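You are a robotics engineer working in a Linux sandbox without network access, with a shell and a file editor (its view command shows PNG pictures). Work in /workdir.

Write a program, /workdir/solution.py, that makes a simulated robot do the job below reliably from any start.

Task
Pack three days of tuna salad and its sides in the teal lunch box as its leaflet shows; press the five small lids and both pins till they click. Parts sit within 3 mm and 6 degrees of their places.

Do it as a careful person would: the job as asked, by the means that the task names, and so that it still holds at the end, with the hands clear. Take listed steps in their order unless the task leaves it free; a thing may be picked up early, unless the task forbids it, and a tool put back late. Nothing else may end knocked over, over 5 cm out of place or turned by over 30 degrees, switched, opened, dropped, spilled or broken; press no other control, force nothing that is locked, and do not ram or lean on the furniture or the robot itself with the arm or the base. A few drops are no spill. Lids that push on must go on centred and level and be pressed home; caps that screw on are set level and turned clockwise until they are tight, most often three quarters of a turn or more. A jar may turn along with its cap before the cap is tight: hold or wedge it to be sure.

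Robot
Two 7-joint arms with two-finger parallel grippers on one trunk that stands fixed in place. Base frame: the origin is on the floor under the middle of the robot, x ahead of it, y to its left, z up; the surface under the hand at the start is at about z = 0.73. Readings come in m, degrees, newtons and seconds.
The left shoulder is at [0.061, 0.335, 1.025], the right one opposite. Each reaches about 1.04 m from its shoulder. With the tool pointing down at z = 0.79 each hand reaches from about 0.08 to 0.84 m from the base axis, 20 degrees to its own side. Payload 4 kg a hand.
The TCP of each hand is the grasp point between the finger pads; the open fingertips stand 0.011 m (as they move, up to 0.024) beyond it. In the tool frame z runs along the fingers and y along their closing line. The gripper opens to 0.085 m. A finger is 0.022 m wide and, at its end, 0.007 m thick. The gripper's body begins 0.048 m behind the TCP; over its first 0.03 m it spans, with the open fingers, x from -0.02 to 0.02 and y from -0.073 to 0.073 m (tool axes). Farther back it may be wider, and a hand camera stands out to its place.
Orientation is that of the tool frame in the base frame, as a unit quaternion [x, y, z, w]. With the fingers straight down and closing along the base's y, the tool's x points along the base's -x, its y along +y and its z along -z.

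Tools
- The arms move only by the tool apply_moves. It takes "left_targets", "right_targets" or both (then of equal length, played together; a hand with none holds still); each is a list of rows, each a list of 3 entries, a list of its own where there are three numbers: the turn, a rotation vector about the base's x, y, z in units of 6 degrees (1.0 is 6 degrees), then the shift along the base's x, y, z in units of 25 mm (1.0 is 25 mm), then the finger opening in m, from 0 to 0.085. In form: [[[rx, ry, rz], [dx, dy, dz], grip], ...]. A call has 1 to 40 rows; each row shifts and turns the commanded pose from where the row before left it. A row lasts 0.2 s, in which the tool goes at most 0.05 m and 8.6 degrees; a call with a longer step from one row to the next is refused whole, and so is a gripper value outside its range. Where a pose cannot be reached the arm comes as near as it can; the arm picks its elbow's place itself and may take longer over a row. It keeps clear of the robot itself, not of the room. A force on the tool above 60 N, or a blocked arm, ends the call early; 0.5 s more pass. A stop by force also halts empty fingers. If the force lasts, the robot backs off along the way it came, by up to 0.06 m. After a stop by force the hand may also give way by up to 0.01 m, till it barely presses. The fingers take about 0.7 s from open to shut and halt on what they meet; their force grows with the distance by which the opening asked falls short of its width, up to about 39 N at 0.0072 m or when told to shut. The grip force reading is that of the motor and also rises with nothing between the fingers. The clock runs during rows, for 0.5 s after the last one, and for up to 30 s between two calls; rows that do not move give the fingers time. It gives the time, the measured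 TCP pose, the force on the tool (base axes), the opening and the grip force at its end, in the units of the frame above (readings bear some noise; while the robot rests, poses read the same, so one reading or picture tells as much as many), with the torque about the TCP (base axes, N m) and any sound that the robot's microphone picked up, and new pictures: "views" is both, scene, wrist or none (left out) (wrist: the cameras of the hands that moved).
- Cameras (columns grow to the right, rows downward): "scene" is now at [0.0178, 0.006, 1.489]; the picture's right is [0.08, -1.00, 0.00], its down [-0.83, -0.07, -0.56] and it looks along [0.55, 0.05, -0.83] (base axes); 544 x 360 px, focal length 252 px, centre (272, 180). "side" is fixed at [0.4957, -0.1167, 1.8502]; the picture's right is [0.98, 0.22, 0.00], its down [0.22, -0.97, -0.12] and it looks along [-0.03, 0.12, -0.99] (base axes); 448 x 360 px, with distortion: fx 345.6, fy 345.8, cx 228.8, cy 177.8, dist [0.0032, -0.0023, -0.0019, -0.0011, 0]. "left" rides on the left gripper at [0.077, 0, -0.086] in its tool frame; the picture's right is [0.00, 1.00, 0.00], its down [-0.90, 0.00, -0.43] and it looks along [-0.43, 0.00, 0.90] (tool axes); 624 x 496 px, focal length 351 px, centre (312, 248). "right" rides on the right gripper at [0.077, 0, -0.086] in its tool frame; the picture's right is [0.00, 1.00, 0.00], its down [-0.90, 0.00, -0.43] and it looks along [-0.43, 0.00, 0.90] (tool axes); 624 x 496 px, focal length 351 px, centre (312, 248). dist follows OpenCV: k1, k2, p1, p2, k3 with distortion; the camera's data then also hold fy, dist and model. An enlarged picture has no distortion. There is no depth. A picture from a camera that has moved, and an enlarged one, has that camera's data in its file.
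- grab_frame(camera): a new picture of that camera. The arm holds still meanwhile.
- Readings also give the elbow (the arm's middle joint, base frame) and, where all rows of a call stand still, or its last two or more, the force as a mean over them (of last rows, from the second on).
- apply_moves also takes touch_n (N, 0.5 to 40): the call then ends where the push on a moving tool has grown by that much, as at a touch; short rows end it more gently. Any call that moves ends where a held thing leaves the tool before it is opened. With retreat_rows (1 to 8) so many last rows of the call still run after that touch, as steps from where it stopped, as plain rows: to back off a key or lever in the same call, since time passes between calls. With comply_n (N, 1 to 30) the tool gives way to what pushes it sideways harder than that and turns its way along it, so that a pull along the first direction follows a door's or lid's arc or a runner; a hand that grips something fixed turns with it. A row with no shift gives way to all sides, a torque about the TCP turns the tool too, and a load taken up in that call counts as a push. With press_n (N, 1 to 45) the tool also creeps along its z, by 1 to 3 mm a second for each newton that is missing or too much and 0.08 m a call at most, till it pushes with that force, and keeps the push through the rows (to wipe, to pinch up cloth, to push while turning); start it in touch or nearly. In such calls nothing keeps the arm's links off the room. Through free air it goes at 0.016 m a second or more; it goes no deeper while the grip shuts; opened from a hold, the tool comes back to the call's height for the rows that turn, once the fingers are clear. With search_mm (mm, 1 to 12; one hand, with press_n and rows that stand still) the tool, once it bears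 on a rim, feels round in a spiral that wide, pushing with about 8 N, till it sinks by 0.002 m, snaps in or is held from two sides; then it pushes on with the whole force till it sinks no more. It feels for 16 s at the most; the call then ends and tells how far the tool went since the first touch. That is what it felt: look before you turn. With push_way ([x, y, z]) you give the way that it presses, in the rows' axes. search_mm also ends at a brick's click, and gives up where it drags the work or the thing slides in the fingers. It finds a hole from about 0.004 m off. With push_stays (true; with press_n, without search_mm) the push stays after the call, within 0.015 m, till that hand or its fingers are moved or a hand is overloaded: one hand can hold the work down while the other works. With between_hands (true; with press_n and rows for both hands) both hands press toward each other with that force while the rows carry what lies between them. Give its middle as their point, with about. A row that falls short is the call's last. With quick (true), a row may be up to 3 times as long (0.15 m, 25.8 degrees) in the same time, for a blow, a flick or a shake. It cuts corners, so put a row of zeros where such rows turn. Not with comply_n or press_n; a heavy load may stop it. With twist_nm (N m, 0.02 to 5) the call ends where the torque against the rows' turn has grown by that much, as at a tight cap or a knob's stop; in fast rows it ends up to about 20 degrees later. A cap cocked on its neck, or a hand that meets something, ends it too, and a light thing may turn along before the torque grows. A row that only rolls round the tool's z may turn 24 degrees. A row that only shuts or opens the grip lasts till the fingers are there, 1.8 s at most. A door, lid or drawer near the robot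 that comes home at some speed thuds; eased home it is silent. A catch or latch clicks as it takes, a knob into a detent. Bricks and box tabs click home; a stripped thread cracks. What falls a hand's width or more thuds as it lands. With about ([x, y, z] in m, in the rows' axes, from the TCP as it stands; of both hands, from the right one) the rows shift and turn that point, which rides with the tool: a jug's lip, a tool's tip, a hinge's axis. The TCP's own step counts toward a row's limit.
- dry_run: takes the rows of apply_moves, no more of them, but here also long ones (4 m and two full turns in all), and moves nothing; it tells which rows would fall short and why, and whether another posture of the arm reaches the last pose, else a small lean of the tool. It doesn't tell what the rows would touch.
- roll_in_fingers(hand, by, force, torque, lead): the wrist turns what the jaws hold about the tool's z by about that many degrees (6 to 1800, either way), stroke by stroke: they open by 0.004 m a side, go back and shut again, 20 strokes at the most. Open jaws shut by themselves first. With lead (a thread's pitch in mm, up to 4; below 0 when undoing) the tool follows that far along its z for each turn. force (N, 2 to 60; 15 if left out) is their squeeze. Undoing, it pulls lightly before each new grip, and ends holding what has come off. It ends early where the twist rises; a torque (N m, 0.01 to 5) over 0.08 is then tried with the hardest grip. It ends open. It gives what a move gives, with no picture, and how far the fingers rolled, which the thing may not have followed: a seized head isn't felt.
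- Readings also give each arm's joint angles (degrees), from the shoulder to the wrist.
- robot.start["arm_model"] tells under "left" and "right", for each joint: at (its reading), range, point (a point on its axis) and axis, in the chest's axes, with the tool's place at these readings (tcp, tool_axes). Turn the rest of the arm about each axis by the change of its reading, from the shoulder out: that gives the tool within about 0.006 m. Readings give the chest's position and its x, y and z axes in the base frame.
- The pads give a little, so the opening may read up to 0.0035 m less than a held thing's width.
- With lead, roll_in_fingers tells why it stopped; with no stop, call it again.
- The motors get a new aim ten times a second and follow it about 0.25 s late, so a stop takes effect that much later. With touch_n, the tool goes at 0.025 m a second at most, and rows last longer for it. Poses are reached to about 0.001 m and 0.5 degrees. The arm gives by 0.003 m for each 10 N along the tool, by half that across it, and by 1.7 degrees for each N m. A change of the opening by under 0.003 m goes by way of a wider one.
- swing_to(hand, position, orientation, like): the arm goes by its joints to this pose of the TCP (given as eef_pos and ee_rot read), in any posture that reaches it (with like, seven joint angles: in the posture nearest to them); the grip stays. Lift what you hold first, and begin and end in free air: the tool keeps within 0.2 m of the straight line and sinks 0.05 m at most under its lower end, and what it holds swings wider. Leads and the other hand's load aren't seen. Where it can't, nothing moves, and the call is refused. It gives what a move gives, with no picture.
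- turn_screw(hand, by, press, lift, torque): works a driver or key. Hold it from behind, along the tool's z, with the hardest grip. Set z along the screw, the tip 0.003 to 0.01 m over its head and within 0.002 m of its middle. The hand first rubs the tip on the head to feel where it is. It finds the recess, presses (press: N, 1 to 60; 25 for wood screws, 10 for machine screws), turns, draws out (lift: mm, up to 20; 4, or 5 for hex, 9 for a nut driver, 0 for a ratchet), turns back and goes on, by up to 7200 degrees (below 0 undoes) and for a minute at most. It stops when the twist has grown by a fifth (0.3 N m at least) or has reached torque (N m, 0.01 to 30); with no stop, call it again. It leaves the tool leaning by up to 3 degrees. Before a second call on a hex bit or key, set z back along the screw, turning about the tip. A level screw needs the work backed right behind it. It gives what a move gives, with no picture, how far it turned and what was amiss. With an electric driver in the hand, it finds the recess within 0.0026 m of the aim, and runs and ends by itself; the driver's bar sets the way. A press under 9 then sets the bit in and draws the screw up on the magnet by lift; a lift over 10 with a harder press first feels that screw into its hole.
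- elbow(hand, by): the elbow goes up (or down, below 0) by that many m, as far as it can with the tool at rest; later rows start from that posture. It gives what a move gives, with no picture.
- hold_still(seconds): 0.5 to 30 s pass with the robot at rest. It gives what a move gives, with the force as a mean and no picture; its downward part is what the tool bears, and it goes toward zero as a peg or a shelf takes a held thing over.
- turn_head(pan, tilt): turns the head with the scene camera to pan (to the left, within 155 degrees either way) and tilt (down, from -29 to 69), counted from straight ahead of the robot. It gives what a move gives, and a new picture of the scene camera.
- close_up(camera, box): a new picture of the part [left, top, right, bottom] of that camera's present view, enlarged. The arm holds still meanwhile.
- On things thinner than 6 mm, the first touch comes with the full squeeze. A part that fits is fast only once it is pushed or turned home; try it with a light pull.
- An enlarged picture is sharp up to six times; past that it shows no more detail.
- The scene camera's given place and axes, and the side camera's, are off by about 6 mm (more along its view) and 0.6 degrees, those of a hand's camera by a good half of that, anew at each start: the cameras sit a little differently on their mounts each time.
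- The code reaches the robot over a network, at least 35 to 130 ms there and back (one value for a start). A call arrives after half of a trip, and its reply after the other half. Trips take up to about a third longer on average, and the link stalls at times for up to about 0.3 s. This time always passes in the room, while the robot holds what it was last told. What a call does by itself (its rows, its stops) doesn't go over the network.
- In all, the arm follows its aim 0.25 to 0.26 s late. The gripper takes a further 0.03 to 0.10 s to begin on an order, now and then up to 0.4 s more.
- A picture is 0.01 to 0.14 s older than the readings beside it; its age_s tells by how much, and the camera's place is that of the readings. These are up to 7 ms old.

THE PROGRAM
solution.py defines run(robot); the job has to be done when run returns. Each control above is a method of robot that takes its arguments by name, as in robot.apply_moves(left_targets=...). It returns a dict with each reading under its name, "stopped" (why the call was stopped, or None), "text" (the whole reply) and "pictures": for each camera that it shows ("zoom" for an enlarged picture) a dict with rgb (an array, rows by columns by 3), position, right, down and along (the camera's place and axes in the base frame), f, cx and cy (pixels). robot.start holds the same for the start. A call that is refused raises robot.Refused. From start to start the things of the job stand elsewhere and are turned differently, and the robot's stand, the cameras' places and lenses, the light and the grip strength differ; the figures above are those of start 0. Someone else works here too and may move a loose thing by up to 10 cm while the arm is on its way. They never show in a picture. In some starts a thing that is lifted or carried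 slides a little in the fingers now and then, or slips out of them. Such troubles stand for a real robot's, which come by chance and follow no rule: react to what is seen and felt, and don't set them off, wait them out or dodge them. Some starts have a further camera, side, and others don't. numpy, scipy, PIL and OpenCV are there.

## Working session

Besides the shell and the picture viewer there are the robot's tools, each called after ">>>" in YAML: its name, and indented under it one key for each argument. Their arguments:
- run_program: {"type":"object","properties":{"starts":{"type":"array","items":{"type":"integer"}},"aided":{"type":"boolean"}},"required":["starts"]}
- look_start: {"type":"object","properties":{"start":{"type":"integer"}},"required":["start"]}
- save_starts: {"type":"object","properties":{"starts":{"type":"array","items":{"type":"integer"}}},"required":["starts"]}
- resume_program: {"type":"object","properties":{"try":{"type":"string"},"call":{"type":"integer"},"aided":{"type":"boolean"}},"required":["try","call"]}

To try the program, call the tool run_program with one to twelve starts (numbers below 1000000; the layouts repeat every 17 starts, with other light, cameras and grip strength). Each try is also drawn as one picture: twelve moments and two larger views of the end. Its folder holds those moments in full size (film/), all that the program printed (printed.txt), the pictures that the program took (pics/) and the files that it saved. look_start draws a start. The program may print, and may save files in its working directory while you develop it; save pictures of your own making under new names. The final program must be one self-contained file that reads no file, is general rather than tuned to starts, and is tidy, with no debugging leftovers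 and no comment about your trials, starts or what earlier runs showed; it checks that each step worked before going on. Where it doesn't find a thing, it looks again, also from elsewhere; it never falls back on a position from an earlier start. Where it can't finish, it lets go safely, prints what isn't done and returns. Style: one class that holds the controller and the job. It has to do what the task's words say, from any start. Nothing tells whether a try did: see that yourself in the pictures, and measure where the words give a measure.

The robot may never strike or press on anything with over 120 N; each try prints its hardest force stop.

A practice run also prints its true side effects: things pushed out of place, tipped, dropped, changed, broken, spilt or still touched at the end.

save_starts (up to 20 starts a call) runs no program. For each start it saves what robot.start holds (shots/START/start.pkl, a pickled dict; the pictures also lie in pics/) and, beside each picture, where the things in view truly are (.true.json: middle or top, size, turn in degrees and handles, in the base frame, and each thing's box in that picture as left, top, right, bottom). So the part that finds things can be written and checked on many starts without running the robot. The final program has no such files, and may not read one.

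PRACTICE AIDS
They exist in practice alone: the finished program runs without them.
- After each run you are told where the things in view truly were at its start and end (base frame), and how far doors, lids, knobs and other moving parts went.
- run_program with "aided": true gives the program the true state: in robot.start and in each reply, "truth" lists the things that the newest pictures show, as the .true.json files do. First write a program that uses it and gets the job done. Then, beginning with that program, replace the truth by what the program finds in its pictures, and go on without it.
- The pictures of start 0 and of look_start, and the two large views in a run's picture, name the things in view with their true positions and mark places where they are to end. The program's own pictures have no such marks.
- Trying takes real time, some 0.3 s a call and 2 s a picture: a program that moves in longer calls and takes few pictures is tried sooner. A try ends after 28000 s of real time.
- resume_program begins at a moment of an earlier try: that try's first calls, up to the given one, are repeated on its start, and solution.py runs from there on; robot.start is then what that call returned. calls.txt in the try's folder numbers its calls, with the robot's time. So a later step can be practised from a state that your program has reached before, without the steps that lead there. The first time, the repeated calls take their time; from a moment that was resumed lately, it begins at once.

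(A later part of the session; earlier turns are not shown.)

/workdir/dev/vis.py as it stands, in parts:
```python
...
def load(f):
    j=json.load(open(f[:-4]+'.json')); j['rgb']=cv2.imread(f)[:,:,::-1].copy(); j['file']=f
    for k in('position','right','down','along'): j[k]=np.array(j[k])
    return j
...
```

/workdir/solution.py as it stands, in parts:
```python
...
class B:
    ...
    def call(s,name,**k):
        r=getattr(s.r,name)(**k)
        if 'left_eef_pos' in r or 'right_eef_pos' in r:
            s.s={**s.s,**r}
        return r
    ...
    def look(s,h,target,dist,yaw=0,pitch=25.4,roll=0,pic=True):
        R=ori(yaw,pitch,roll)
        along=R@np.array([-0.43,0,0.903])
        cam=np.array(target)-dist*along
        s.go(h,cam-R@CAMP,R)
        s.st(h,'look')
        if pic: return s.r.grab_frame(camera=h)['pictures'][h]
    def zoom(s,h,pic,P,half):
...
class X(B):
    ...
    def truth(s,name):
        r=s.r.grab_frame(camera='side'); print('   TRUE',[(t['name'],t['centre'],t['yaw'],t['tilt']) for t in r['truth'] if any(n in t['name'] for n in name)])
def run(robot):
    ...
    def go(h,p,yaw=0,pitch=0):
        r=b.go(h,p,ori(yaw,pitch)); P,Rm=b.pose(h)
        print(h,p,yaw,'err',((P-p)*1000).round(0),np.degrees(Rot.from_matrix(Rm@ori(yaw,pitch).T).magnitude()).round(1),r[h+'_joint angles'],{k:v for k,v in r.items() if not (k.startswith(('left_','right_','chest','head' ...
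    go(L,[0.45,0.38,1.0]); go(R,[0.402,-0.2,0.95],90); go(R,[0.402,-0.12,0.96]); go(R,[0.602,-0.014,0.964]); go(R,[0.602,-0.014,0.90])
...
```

View /tmp/a.png

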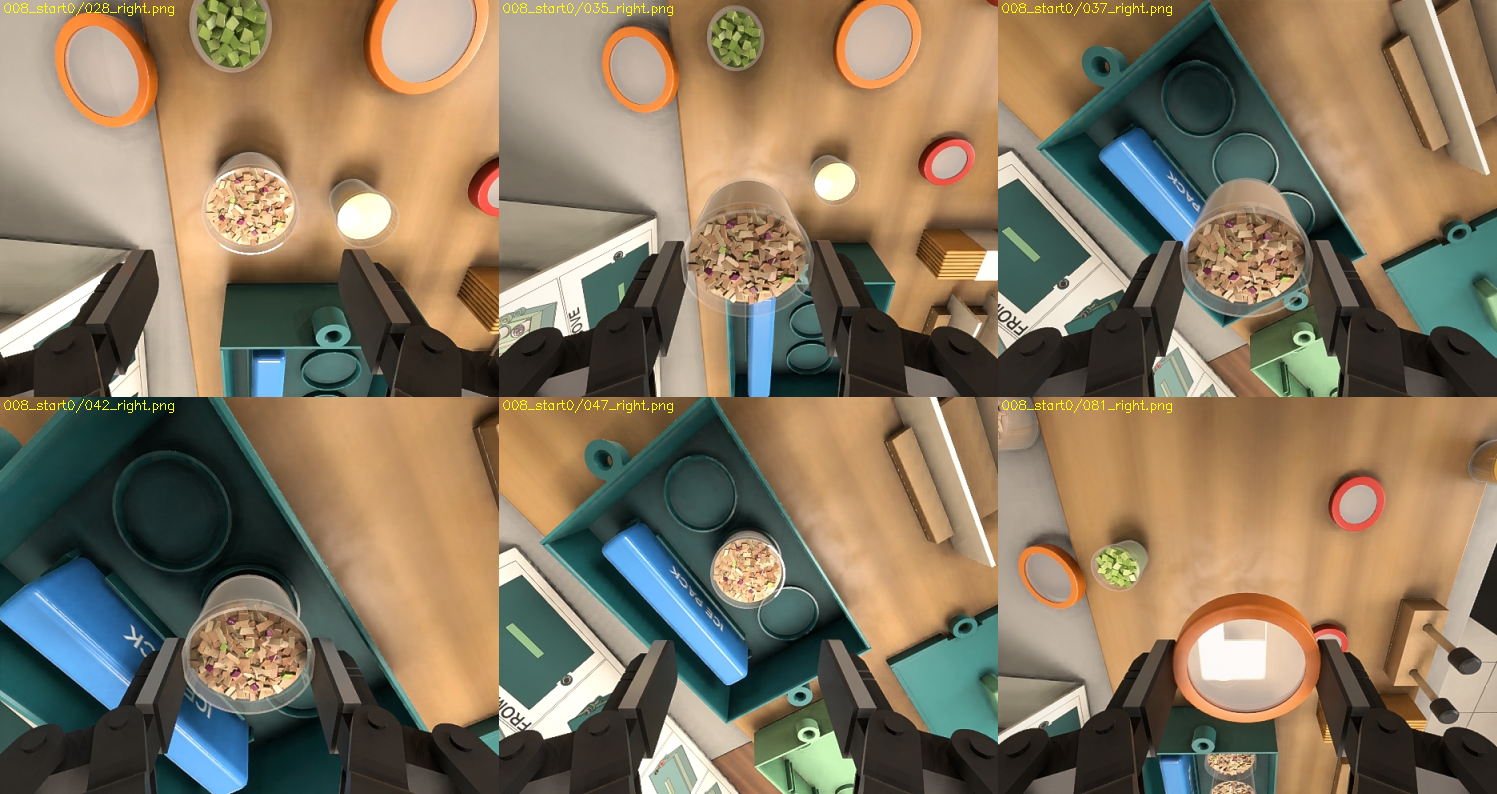

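View /tmp/b.png

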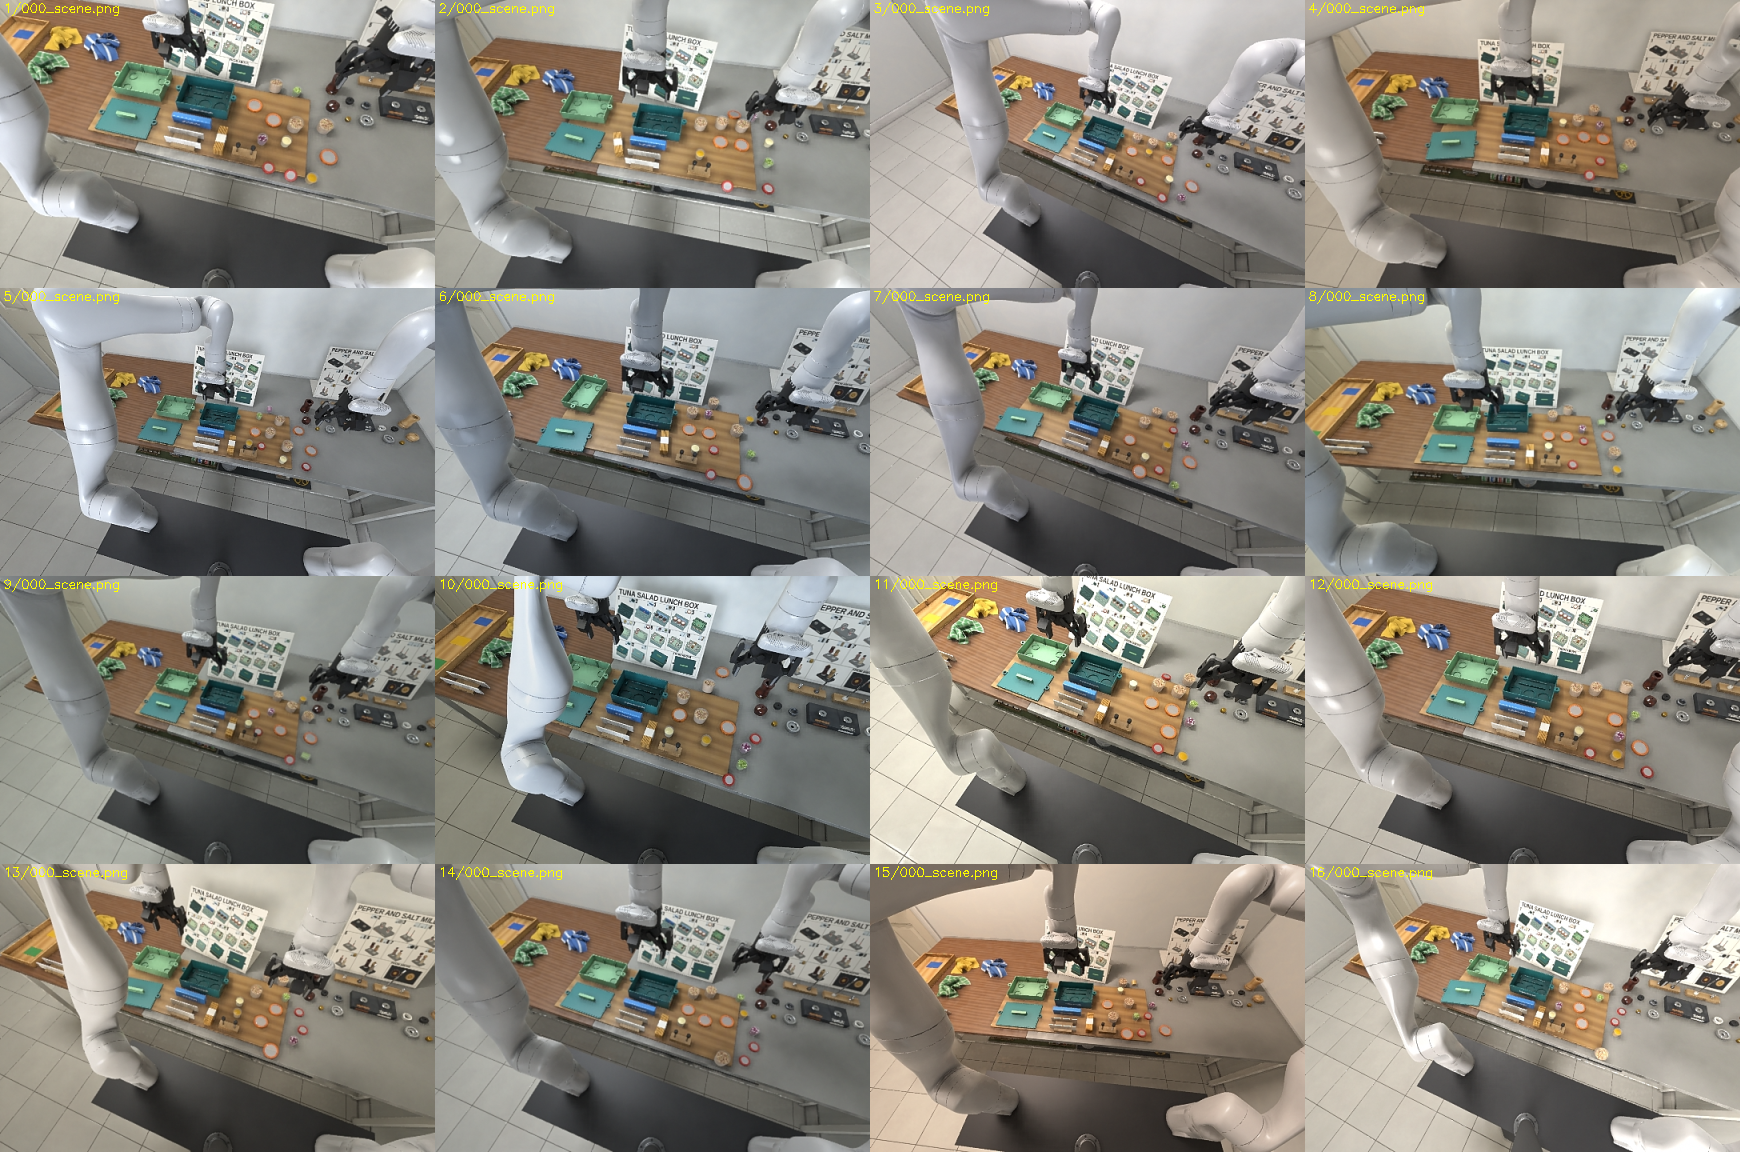

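```bash
cd /workdir; cat runs/005_start0/pics/004_zoom.json; python3 -c "
import cv2;print(cv2.imread('runs/005_start0/pics/004_zoom.png').shape)"; python3 - <<'E'
import json
t=json.load(open('shots/4/pics/000_right.true.json'))
print(json.dumps(t)[:1500])
E
cat /tmp/ba.py
```

```text
{"position": [0.5546, 0.0944, 1.0443], "right": [-0.0004, 1.0, 0.0013], "down": [0.9836, 0.0002, 0.18], "along": [0.18, 0.0013, -0.9836], "f": 644.4, "cx": 312.0, "cy": 253.5, "age_s": 0.054}(496, 624, 3)
{"time_s": 0.0, "things": [{"name": "teal lunch box", "centre": [0.652, 0.095, 0.771], "size": [0.239, 0.14, 0.058], "yaw": -90.0, "tilt": 0, "foot_top_z": [0.742, 0.8], "box": [618, 339, 624, 357]}, {"name": "ice pack", "centre": [0.538, 0.12, 0.764], "size": [0.15, 0.024, 0.044], "yaw": -90.0, "tilt": 0, "foot_top_z": [0.742, 0.786]}, {"name": "tuna salad tub", "centre": [0.792, -0.233, 0.75], "size": [0.054, 0.054, 0.041], "yaw": -109.0, "tilt": 0, "foot_top_z": [0.73, 0.771], "box": [401, 374, 450, 427]}, {"name": "tuna salad tub", "centre": [0.699, -0.148, 0.762], "size": [0.054, 0.054, 0.041], "yaw": 31.0, "tilt": 0, "foot_top_z": [0.742, 0.783], "box": [490, 320, 548, 376]}, {"name": "tuna salad tub", "centre": [0.592, -0.379, 0.75], "size": [0.054, 0.054, 0.041], "yaw": 117.0, "tilt": 0, "foot_top_z": [0.73, 0.771], "box": [280, 231, 335, 292]}, {"name": "green upper tier", "centre": [0.669, 0.459, 0.765], "size": [0.239, 0.14, 0.047], "yaw": 92.0, "tilt": 0, "foot_top_z": [0.742, 0.789]}, {"name": "tier divider", "centre": [0.44, 0.125, 0.765], "size": [0.003, 0.133, 0.039], "yaw": 0.0, "tilt": 0, "foot_top_z": [0.746, 0.785]}, {"name": "tier divider", "centre": [0.48, 0.125, 0.765], "size": [0.003, 0.133, 0.039], "yaw": 0.0, "tilt": 0, "foot_top_z": [0.746, 0.785]}, {"name": "mayonnaise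 pot", "centre": [0.675, -0.077, 0.759], "size": [0.036, 0.036, 0.034], "yaw": -78.0, "tilt": 0, "foot_top_z": [0.742, 0.776], "box": [557, 310, 609, 352]}, {"name": "mustard pot", "c
import sys; sys.path.insert(0,'/workdir/dev')
from vis import *
fs=sorted(glob.glob('/workdir/runs/00[345]_start0/pics/*_left.png'))
P=[load(f) for f in fs]; C=[Cam(p) for p in P]
sift=cv2.SIFT_create(contrastThreshold=0.015)
mask=np.full((496,624),255,np.uint8); mask[300:,:190]=0; mask[300:,420:]=0
K=[sift.detectAndCompute(cv2.cvtColor(p['rgb'],cv2.COLOR_RGB2GRAY),mask) for p in P]
M=[]
def tri(ca,cb,a,b):
    ra=ca.ray(a);rb=cb.ray(b); n=np.cross(ra,rb); nn=np.linalg.norm(n,axis=1); bl=cb.t-ca.t
    gap=(n@bl)/nn; ta=np.einsum('ij,ij->i',np.cross(bl,rb),n)/nn**2; tb=np.einsum('ij,ij->i',np.cross(bl,ra),n)/nn**2
    return gap,ca.t+ra*ta[:,None],(ta+tb)/2
for i in range(len(P)):
    for j in range(i):
        if np.linalg.norm(C[i].t-C[j].t)<0.03: continue
        m=cv2.BFMatcher().knnMatch(K[i][1],K[j][1],k=2); m=[a for a,b in m if a.distance<0.65*b.distance]
        if len(m)<3: continue
        a=np.array([K[i][0][x.queryIdx].pt for x in m])-0.25;b=np.array([K[j][0][x.trainIdx].pt for x in m])-0.25
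        g,X,d=tri(C[i],C[j],a,b); ok=(abs(g)<0.008)&(X[:,2]>0.72)&(X[:,2]<0.95)
        if ok.sum()>2: M.append((i,j,a[ok],b[ok]))
print(len(M),sum(len(m[2]) for m in M))
def res(d):
    C=[Cam(p,d) for p in P]; o=[]
    for i,j,a,b in M:
        g,X,dd=tri(C[i],C[j],a,b); o.append(g/dd*351)
    return np.concatenate(o)
for n in(6,7):
    r=least_squares(res,np.zeros(n),loss='cauchy',f_scale=0.5,x_scale=1e-3)
    print(r.x.round(5),np.median(abs(res(np.zeros(n)))),np.median(abs(r.fun)), np.sqrt(np.diag(np.linalg.inv(r.jac.T@r.jac))).round(5))
k=0
for i,j,a,b in M:
    e=r.fun[k:k+len(a)];k+=len(a)
    if len(a)>25: print(i,j,len(a),np.median(e).round(2),np.median(abs(e-np.median(e))).round(2),end=' | ')
```

```bash
cd /workdir; cat > dev/motion.py <<'E'
import pickle
import cv2
import numpy as np
from scipy.spatial.transform import Rotation

HANDS = ("left", "right")
SHOULDER = {"left": np.array([0.061, 0.335, 1.025]), "right": np.array([0.061, -0.335, 1.025])}
FLAT = np.diag([1.0, -1.0, -1.0])
CAMERA_AT = np.array([0.077, 0.0, -0.086])
CAMERA_AXES = np.array([[0.0, -0.903, -0.43], [1.0, 0.0, 0.0], [0.0, -0.43, 0.903]])
UP = np.array([0.0, 0.0, 1.0])


def turn(axis, degrees):
    return Rotation.from_euler(axis, degrees, degrees=True).as_matrix()


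def frame(place=(0, 0, 0), axes=np.eye(3)):
    pose = np.eye(4)
    pose[:3, :3], pose[:3, 3] = axes, place
    return pose


def tool_axes(heading, pitch=0.0):
    return turn("z", heading) @ turn("y", -pitch) @ FLAT


def tilt_to(axis):
    hinge = np.cross(UP, axis)
    return Rotation.from_rotvec(hinge / max(np.linalg.norm(hinge), 1e-9) * np.arccos(np.clip(axis[2], -1, 1))).as_matrix()


def split(axes):
    level = tilt_to(-axes[:, 2]).T @ axes
    heading = np.degrees(np.arctan2(level[1, 0], level[0, 0]))
    return heading, Rotation.from_matrix(turn("z", -heading) @ axes @ FLAT).as_rotvec()


def tip(width):
    return np.sqrt(0.05715 ** 2 - (0.0376 - (0.085 - width) / 2) ** 2) - 0.0325


def azimuth(hand, place):
    return np.degrees(np.arctan2(place[1] - SHOULDER[hand][1], place[0] - SHOULDER[hand][0]))


def stretch(hand, tool):
    return np.linalg.norm(tool[:3, 3] - 0.31 * tool[:3, 2] - SHOULDER[hand])


class Job:
    def __init__(self, robot):
        self.robot = robot
        self.state = dict(robot.start)
        self.opening = dict.fromkeys(HANDS, 0.085)
        arms = robot.start["arm_model"]
        self.heading = {h: -180 * np.sign(arms[h]["at"][6] * arms[h]["axis"][6][2]) for h in HANDS}

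    def pose(self, hand):
        return frame(self.state[hand + "_eef_pos"], Rotation.from_quat(self.state[hand + "_ee_rot"]).as_matrix())

    def play(self, hand, rows, **guard):
        for first in range(0, len(rows), 40):
            reply = self.robot.apply_moves(**{hand + "_targets": rows[first:first + 40]}, **guard)
            self.state.update(reply)
            heading = split(self.pose(hand)[:3, :3])[0]
            self.heading[hand] += (heading - self.heading[hand] + 180) % 360 - 180
            if reply["stopped"]:
                break
        return reply

    def move(self, hand, *goals, step=0.045, still=0, **guard):
        here, heading = self.pose(hand), self.heading[hand]
        rows, rest = [], [[0, 0, 0], [0, 0, 0], self.opening[hand]]
        for goal in goals:
            lean, (goal_heading, goal_lean) = split(here[:3, :3])[1], split(goal[:3, :3])
            swing = np.hypot(goal_heading - heading, np.degrees(np.linalg.norm(goal_lean - lean)))
            shift = goal[:3, 3] - here[:3, 3]
            count = int(max(np.linalg.norm(shift) / step, swing / 8)) + 1
            axes = here[:3, :3]
            for share in np.arange(1, count + 1) / count:
                after = turn("z", heading + share * (goal_heading - heading)) @ Rotation.from_rotvec(lean + share * (goal_lean - lean)).as_matrix() @ FLAT
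                twist = Rotation.from_matrix(after @ axes.T).as_rotvec(degrees=True)
                rows.append([(twist / 6).tolist(), (shift / count / 0.025).tolist(), self.opening[hand]])
                axes = after
            rows.append(rest)
            here, heading = goal, goal_heading
        self.heading[hand] = heading
        return self.play(hand, rows[:-1] + [rest] * still, **guard)

    def viewpoint(self, target, heading, pitch, height):
        axes = tool_axes(heading, pitch)
        sight = axes @ CAMERA_AXES @ [0, -0.22, 1]
        return frame(target + sight * height / sight[2] - axes @ CAMERA_AT, axes)
E
cat > dev/collect.py <<'E'

SURVEY = {"left": [(0.55, 0.40, 80, 5), (0.42, 0.48, 0, 25), (0.68, 0.46, 0, 30), (0.68, 0.2, -20, 30), (0.42, 0.18, -20, 25), (0.55, 0.2, -90, 45)],
          "right": [(0.55, -0.20, -80, 5), (0.42, -0.32, 0, 25), (0.68, -0.30, 0, 30), (0.68, -0.06, 20, 30), (0.42, -0.05, 20, 25), (0.55, -0.18, 90, 45)]}
class C(Job):
    def shot(s, hand, tag, goal, target=None, zoom=1):
        tool = s.pose(hand)
        err = np.linalg.norm(tool[:3, 3] - goal[:3, 3]) * 1000; aerr = Rotation.from_matrix(tool[:3, :3] @ goal[:3, :3].T).magnitude() * 57.3
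        if err > 3 or aerr > 1.5: print('SHORT', hand, tag, round(err, 1), round(aerr, 1), s.state[hand + '_joint angles'], round(stretch(hand, goal), 3))
        if zoom == 1:
            r = s.robot.grab_frame(camera=hand); p = r['pictures'][hand]
        else:
            cam = tool @ frame(CAMERA_AT, CAMERA_AXES); q = np.linalg.inv(cam) @ np.r_[target, 1]
            half = np.array([312, 248]) / zoom
            c = np.clip(np.array([312, 248]) + 351.1 * q[:2] / q[2], half, np.array([624, 496]) - half)
            r = s.robot.close_up(camera=hand, box=[int(v) for v in np.r_[c - half, c + half]]); p = r['pictures']['zoom']
        p = dict(p); p['png'] = cv2.imencode('.png', p.pop('rgb')[:, :, ::-1])[1]
        s.log.append(dict(p, hand=hand, tag=tag, tool=tool, width=s.state[hand + '_width'], joints=s.state[hand + '_joint angles'], time=s.state['time'], truth=r.get('truth')))
        for t in r.get('truth') or []:
            for k, o in enumerate(s.truth):
                if o['name'] == t['name'] and np.linalg.norm(np.subtract(o['centre'], t['centre'])) < 0.02: break
            else:
                s.truth.append(t)
                if tag[0] != 'survey': print('NEW', tag, t['name'], t['centre'])
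    def park(s, hand):
        k = 1 if hand == 'left' else -1
        p = s.pose(hand); p[2, 3] = max(p[2, 3], 0.95)
        s.move(hand, p, frame([0.35, k * 0.55, 1.0], tool_axes(k * 30)))
    def run(s):
        s.log = []; s.truth = []
        rng = np.random.default_rng(int(s.state['left_eef_pos'][0] * 1e4))
        for hand in HANDS:
            for x, y, h, p in SURVEY[hand]:
                g = s.viewpoint(np.array([x, y, 0.742]), h, p, 0.36)
                s.move(hand, g, still=2); s.shot(hand, ('survey',), g)
            if hand == 'left': s.park(hand)
        print('survey', s.state['time'])
        small = ('tuna salad tub', 'salad tub lid', 'pot')
        todo = [t for t in s.truth if any(k in t['name'] for k in small + ('lunch box', 'green upper', 'ice pack', 'tier divider', 'cracker', 'pin')) and 'holder' not in t['name'] and 'leaflet' not in t['name'] and 'rack' not in t['name']]
        print([t['name'] for t in s.truth if t not in todo])
        todo.sort(key=lambda t: t['centre'][1])
        for hand in HANDS[::-1]:
            mine = [t for t in todo if (t['centre'][1] < 0.0) == (hand == 'right')]
            while mine:
                here = s.pose(hand)[:3, 3]
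                t = min(mine, key=lambda t: np.linalg.norm(here - t['centre'])); mine.remove(t)
                c = np.array(t['centre']); az = azimuth(hand, c); big = max(t['size'][:2]) > 0.2; mid = max(t['size'][:2]) > 0.09
                g = s.viewpoint(c, az, 20, 1.01 - c[2] + 0.03 * big)
                up = s.pose(hand); up[2, 3] = max(up[2, 3], 0.88)
                s.move(hand, up, g, still=2); s.shot(hand, ('A', t['name'], t['centre']), g, c, 1 if big else 1.4 if mid else 2)
                top = t['foot_top_z'][1]
                h = az + rng.uniform(-70, 70) if max(t['size'][:2]) < 0.09 else rng.choice([0, 90, -90])
                for pitch in (0, 10, 20, 30):
                    if pitch == 20: h = az
                    g = frame([c[0], c[1], max(top + 0.04, 0.81) + 0.05 * big], tool_axes(h, pitch))
                    if stretch(hand, g) < 0.72: break
                if 'pin' in t['name']: g[2, 3] = 0.86
                if any('pin' in o['name'] and np.linalg.norm(np.subtract(o['centre'], c)[:2]) < 0.08 for o in todo): g[2, 3] = max(g[2, 3], 0.845)
                if any('teal' in o['name'] and np.linalg.norm(np.subtract(o['centre'], c)[:2]) < 0.19 for o in todo): g[2, 3] = max(g[2, 3], 0.825)
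                if c[0] > 0.7 and c[1] > -0.12: g[2, 3] = max(g[2, 3], 0.86)
                up = g.copy(); up[2, 3] = max(0.88, g[2, 3])
                r = s.move(hand, up, g, still=2)
                if r['stopped']: print(r['stopped'])
                s.shot(hand, ('B', t['name'], t['centre']), g, c, 1 if big or mid else 1.6)
            s.park(hand)
        print('end', s.state['time'])
        pickle.dump(dict(log=s.log, truth=s.truth), open('data.pkl', 'wb'))
def run(robot): C(robot).run()
E
cat dev/motion.py dev/collect.py > solution.py; python3 -c "import solution"
```

```text
(no output)
```

>>> run_program:
  starts: [4,8]
  aided: true

```text
start 4: the program ran to its end; ended at 151 s after 88 calls; force stops 0; side effects: none; picture: runs/013_start4/film.png
truly, at the start (base frame, m): teal lunch box middle [0.652, 0.095, 0.771], turned -90.0 degrees; ice pack middle [0.538, 0.12, 0.764], turned -90.0 degrees; tuna salad tub middle [0.792, -0.233, 0.75], turned -109.0 degrees; tuna salad tub middle [0.699, -0.148, 0.762], turned 31.0 degrees; tuna salad tub middle [0.592, -0.379, 0.75], turned 117.0 degrees; green upper tier middle [0.669, 0.459, 0.765], turned 92.0 degrees; tier divider middle [0.44, 0.125, 0.765], turned 0.0 degrees; tier divider middle [0.48, 0.125, 0.765], turned 0.0 degrees; mayonnaise pot middle [0.675, -0.077, 0.759], turned -78.0 degrees; mustard pot middle [0.748, -0.359, 0.747], turned -6.0 degrees; diced celery pot middle [0.467, -0.334, 0.747], turned 147.0 degrees; diced onion pot middle [0.68, -0.251, 0.759], turned -27.0 degrees; cracker stack middle [0.482, -0.005, 0.761], turned -90.0 degrees; lunch box lid middle [0.48, 0.415, 0.758], turned -78.0 degrees; salad tub lid middle [0.581, -0.084,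 0.747], turned -29.0 degrees; salad tub lid middle [0.61, -0.178, 0.747], turned -90.0 degrees
truly, at the end (base frame, m): teal lunch box middle [0.652, 0.095, 0.771], turned -90.0 degrees; ice pack middle [0.538, 0.12, 0.764], turned -90.0 degrees; tuna salad tub middle [0.792, -0.233, 0.75], turned -109.0 degrees; tuna salad tub middle [0.699, -0.148, 0.762], turned 31.0 degrees; tuna salad tub middle [0.592, -0.379, 0.75], turned 117.0 degrees; green upper tier middle [0.669, 0.459, 0.765], turned 92.0 degrees; tier divider middle [0.44, 0.125, 0.765], turned 0.0 degrees; tier divider middle [0.48, 0.125, 0.765], turned 0.0 degrees; mayonnaise pot middle [0.675, -0.077, 0.759], turned -78.0 degrees; mustard pot middle [0.748, -0.359, 0.747], turned -6.0 degrees; diced celery pot middle [0.467, -0.334, 0.747], turned 147.0 degrees; diced onion pot middle [0.68, -0.251, 0.759], turned -27.0 degrees; cracker stack middle [0.482, -0.005, 0.761], turned -90.0 degrees; lunch box lid middle [0.48, 0.415, 0.758], turned -78.0 degrees; salad tub lid middle [0.581, -0.084, 0.747], turned -29.0 degrees; salad tub lid middle [0.61, -0.178, 0.747], turned -90.0 degrees
RT left ('survey',) 196.9 139.9 [-26.3, 65.2, -112.9, 81.5, 66.7, 117.3, 175.5] 0.29
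SHORT left ('survey',) 164.9 153.0 [-26.4, 65.2, -112.9, 81.8, 66.6, 117.2, 175.3] 0.603
SHORT right ('survey',) 157.5 157.0 [39.6, 69.0, 118.6, 90.0, -66.4, 117.3, -175.6] 0.591
SHORT right ('survey',) 3.6 0.3 [144.4, 27.1, 165.4, 140.6, -22.8, 43.9, 34.5] 0.275
SHORT right ('survey',) 3.9 0.3 [141.5, -13.9, 131.8, 115.2, 29.1, 28.0, -28.4] 0.406
SHORT right ('survey',) 4.3 0.5 [165.4, -22.7, 128.9, 107.4, 43.0, 34.2, -41.1] 0.454
SHORT right ('survey',) 4.2 0.4 [159.2, 13.0, 119.2, 127.7, -3.9, 35.0, -18.9] 0.346
SHORT right ('survey',) 6.7 0.1 [128.4, -47.3, 142.9, 72.6, -15.3, 84.5, 114.3] 0.593
survey 43.3
['cracker stack']
SHORT right ('A', 'diced celery pot', [0.467, -0.334, 0.747]) 5.4 0.5 [134.7, -6.6, 136.9, 139.7, 14.1, 15.9, -9.6] 0.281
SHORT right ('B', 'diced celery pot', [0.467, -0.334, 0.747]) 6.4 0.4 [151.5, -37.1, 145.0, 112.7, 31.9, 40.1, -2.4] 0.417
SHORT right ('A', 'salad tub lid', [0.61, -0.178, 0.747]) 3.6 0.4 [167.0, -25.6, 146.5, 112.5, 30.2, 28.5, -24.2] 0.425
SHORT right ('B', 'tuna salad tub', [0.699, -0.148, 0.762]) 4.3 0.4 [173.3, -76.4, 103.1, 50.9, 71.0, 88.5, -23.6] 0.674
SHORT right ('B', 'mayonnaise pot', [0.675, -0.077, 0.759]) 65.7 6.5 [175.4, -74.0, 90.0, 60.3, 79.9, 94.5, -47.9] 0.675
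SHORT right ('A', 'salad tub lid', [0.581, -0.084, 0.747]) 3.1 0.3 [156.6, -69.0, 80.3, 112.0, 85.2, 82.3, -65.7] 0.431
SHORT right ('B', 'salad tub lid', [0.581, -0.084, 0.747]) 3.6 0.3 [172.1, -81.7, 87.5, 76.7, 82.4, 94.3, 22.2] 0.585
SHORT right ('A', 'tuna salad tub', [0.792, -0.233, 0.75]) 3.2 0.1 [152.9, -74.8, 84.9, 78.0, 90.0, 83.6, -44.4] 0.583
SHORT right ('A', 'mustard pot', [0.748, -0.359, 0.747]) 3.3 0.5 [138.2, -73.9, 83.2, 89.4, 89.5, 84.0, -51.8] 0.534
SHORT right ('B', 'mustard pot', [0.748, -0.359, 0.747]) 3.6 0.4 [159.1, -81.5, 92.8, 41.1, 82.5, 94.6, -46.5] 0.694
SHORT left ('A', 'lunch box lid', [0.48, 0.415, 0.758]) 3.1 0.3 [-54.1, 6.1, -44.0, 130.1, 9.5, 26.0, -7.8] 0.314
SHORT left ('B', 'lunch box lid', [0.48, 0.415, 0.758]) 3.6 0.2 [-47.2, 42.3, -56.4, 104.5, 42.0, 57.1, 63.1] 0.452
SHORT left ('A', 'green upper tier', [0.669, 0.459, 0.765]) 3.0 0.5 [-31.1, 28.7, -28.1, 98.0, 23.8, 38.1, -19.5] 0.481
SHORT left ('A', 'ice pack', [0.538, 0.12, 0.764]) 4.9 0.5 [-4.8, 23.1, -36.1, 118.5, 33.8, 25.7, -31.1] 0.384
SHORT left ('B', 'ice pack', [0.538, 0.12, 0.764]) 5.4 0.3 [-3.9, 52.7, -50.8, 86.9, 44.4, 62.0, 32.9] 0.535
end 150.5

start 8: the program ran to its end; ended at 137 s after 89 calls; force stops 0; side effects: none; picture: runs/013_start8/film.png
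truly, at the start (base frame, m): teal lunch box middle [0.679, 0.128, 0.771], turned -87.0 degrees; ice pack middle [0.527, 0.132, 0.764], turned -90.0 degrees; tuna salad tub middle [0.721, -0.097, 0.762], turned -172.0 degrees; tuna salad tub middle [0.522, -0.371, 0.75], turned 156.0 degrees; tuna salad tub middle [0.775, -0.18, 0.756], turned -50.0 degrees; green upper tier middle [0.661, 0.383, 0.765], turned -90.0 degrees; tier divider middle [0.429, 0.136, 0.765], turned 0.0 degrees; tier divider middle [0.469, 0.137, 0.765], turned 0.0 degrees; mayonnaise pot middle [0.526, -0.075, 0.759], turned 127.0 degrees; mustard pot middle [0.435, -0.364, 0.747], turned 93.0 degrees; diced celery pot middle [0.708, -0.349, 0.746], turned -178.0 degrees; diced onion pot middle [0.643, -0.24, 0.759], turned -1.0 degrees; cracker stack middle [0.471, 0.007, 0.761], turned -90.0 degrees; lunch box lid middle [0.489, 0.382, 0.758], turned -90.0 degrees; salad tub lid middle [0.6, -0.078, 0.747], turned -90.0 degrees; salad tub lid middle [0.6, -0.166, 0.747], turned -90.0 degrees
truly, at the end (base frame, m): teal lunch box middle [0.679, 0.128, 0.771], turned -87.0 degrees; ice pack middle [0.527, 0.132, 0.764], turned -90.0 degrees; tuna salad tub middle [0.721, -0.097, 0.762], turned -172.0 degrees; tuna salad tub middle [0.522, -0.371, 0.75], turned 156.0 degrees; tuna salad tub middle [0.775, -0.18, 0.756], turned -50.0 degrees; green upper tier middle [0.661, 0.383, 0.765], turned -90.0 degrees; tier divider middle [0.429, 0.136, 0.765], turned 0.0 degrees; tier divider middle [0.469, 0.137, 0.765], turned 0.0 degrees; mayonnaise pot middle [0.526, -0.075, 0.759], turned 127.0 degrees; mustard pot middle [0.435, -0.364, 0.747], turned 93.0 degrees; diced celery pot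 middle [0.708, -0.349, 0.746], turned -178.0 degrees; diced onion pot middle [0.643, -0.24, 0.759], turned -1.0 degrees; cracker stack middle [0.471, 0.007, 0.761], turned -90.0 degrees; lunch box lid middle [0.489, 0.382, 0.758], turned -90.0 degrees; salad tub lid middle [0.6, -0.078, 0.747], turned -90.0 degrees; salad tub lid middle [0.6, -0.166, 0.747], turned -90.0 degrees
SHORT left ('survey',) 107.0 41.4 [-30.2, 64.9, -113.8, 82.4, 65.4, 117.2, 175.6] 0.564
SHORT left ('survey',) 270.0 122.7 [-30.2, 64.7, -113.7, 82.6, 65.2, 117.2, 175.3] 0.31
SHORT left ('survey',) 183.2 122.6 [-30.0, 64.6, -113.5, 82.8, 65.3, 117.4, 175.5] 0.423
SHORT left ('survey',) 87.1 141.5 [-30.2, 64.6, -113.6, 83.6, 65.4, 117.0, 175.5] 0.42
SHORT left ('survey',) 196.3 140.8 [-30.2, 64.6, -113.7, 83.6, 65.3, 117.1, 175.8] 0.29
SHORT left ('survey',) 148.3 152.1 [-30.3, 64.7, -113.7, 83.9, 65.2, 117.0, 175.6] 0.603
SHORT right ('survey',) 61.0 36.5 [-20.4, 66.1, -112.1, 79.0, 68.4, 117.6, 175.3] 0.591
SHORT right ('survey',) 221.9 117.7 [-20.5, 66.1, -112.0, 79.4, 68.4, 117.5, 175.3] 0.275
SHORT right ('survey',) 90.1 118.0 [-20.5, 66.1, -112.1, 79.7, 68.3, 117.4, 175.3] 0.406
SHORT right ('survey',) 134.7 136.8 [-20.4, 66.2, -112.0, 79.8, 68.3, 117.3, 175.6] 0.454
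SHORT right ('survey',) 235.2 136.0 [-20.5, 66.1, -112.2, 80.5, 68.0, 117.2, 175.4] 0.346
SHORT right ('survey',) 182.6 157.2 [-20.7, 66.2, -112.4, 81.3, 68.2, 116.9, 175.5] 0.593
survey 26.8
['cracker stack']
end 137.2
```

```bash
ls /workdir/runs
```

```text
002_start0
003_start0
004_start0
005_start0
006_start0
007_start0
008_start0
009_start0
010_start0
011_start0
012_start0
013_start4
013_start8
```

```bash
cd /workdir; sed -i 's/{h: -180 \* np.sign/{h: 180 * np.sign/' dev/motion.py
python3 - <<'E'
s=open('dev/collect.py').read()
s=s.replace('(0.42, 0.48, 0, 25)','(0.42, 0.48, 20, 10)').replace('(0.42, 0.18, -20, 25)','(0.42, 0.18, -20, 15)').replace('(0.42, -0.32, 0, 25)','(0.42, -0.32, 0, 10)').replace('(0.42, -0.05, 20, 25)','(0.42, -0.05, 30, 15)')
s=s.replace("if err > 3 or aerr > 1.5:","if err > 5 or aerr > 1.5:")
s=s.replace("g = s.viewpoint(c, az, 20, 1.01 - c[2] + 0.03 * big)","g = s.viewpoint(c, az, 20 if np.linalg.norm((c - SHOULDER[hand])[:2]) > 0.45 else 10, 1.01 - c[2] + 0.03 * big)")
s=s.replace("tag=tag, tool=tool,","tag=tag, tool=tool, err=(err, aerr),")
s=s.replace("        print([t['name'] for t in s.truth if t not in todo])\n","        print(len(todo))\n")
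s=s.replace(" and 'rack' not in t['name']","")
open('dev/collect.py','w').write(s)
E
cat dev/motion.py dev/collect.py > solution.py; python3 -c "
import pickle
d=pickle.load(open('runs/013_start4/data.pkl','rb'))
print([t['name'] for t in d['truth']]); print([len(l['truth']) for l in d['log']])"
```

```text
['teal lunch box', 'ice pack', 'tuna salad tub', 'tuna salad tub', 'tuna salad tub', 'green upper tier', 'tier divider', 'tier divider', 'mayonnaise pot', 'mustard pot', 'diced celery pot', 'diced onion pot', 'cracker stack', 'lunch box lid', 'salad tub lid', 'salad tub lid']
[16, 16, 16, 16, 16, 16, 16, 16, 16, 16, 16, 16, 16, 16, 16, 16, 16, 16, 16, 16, 16, 16, 16, 16, 16, 16, 16, 16, 16, 16, 16, 16, 16, 16, 16, 16, 16, 16, 16, 16, 16, 16]
```

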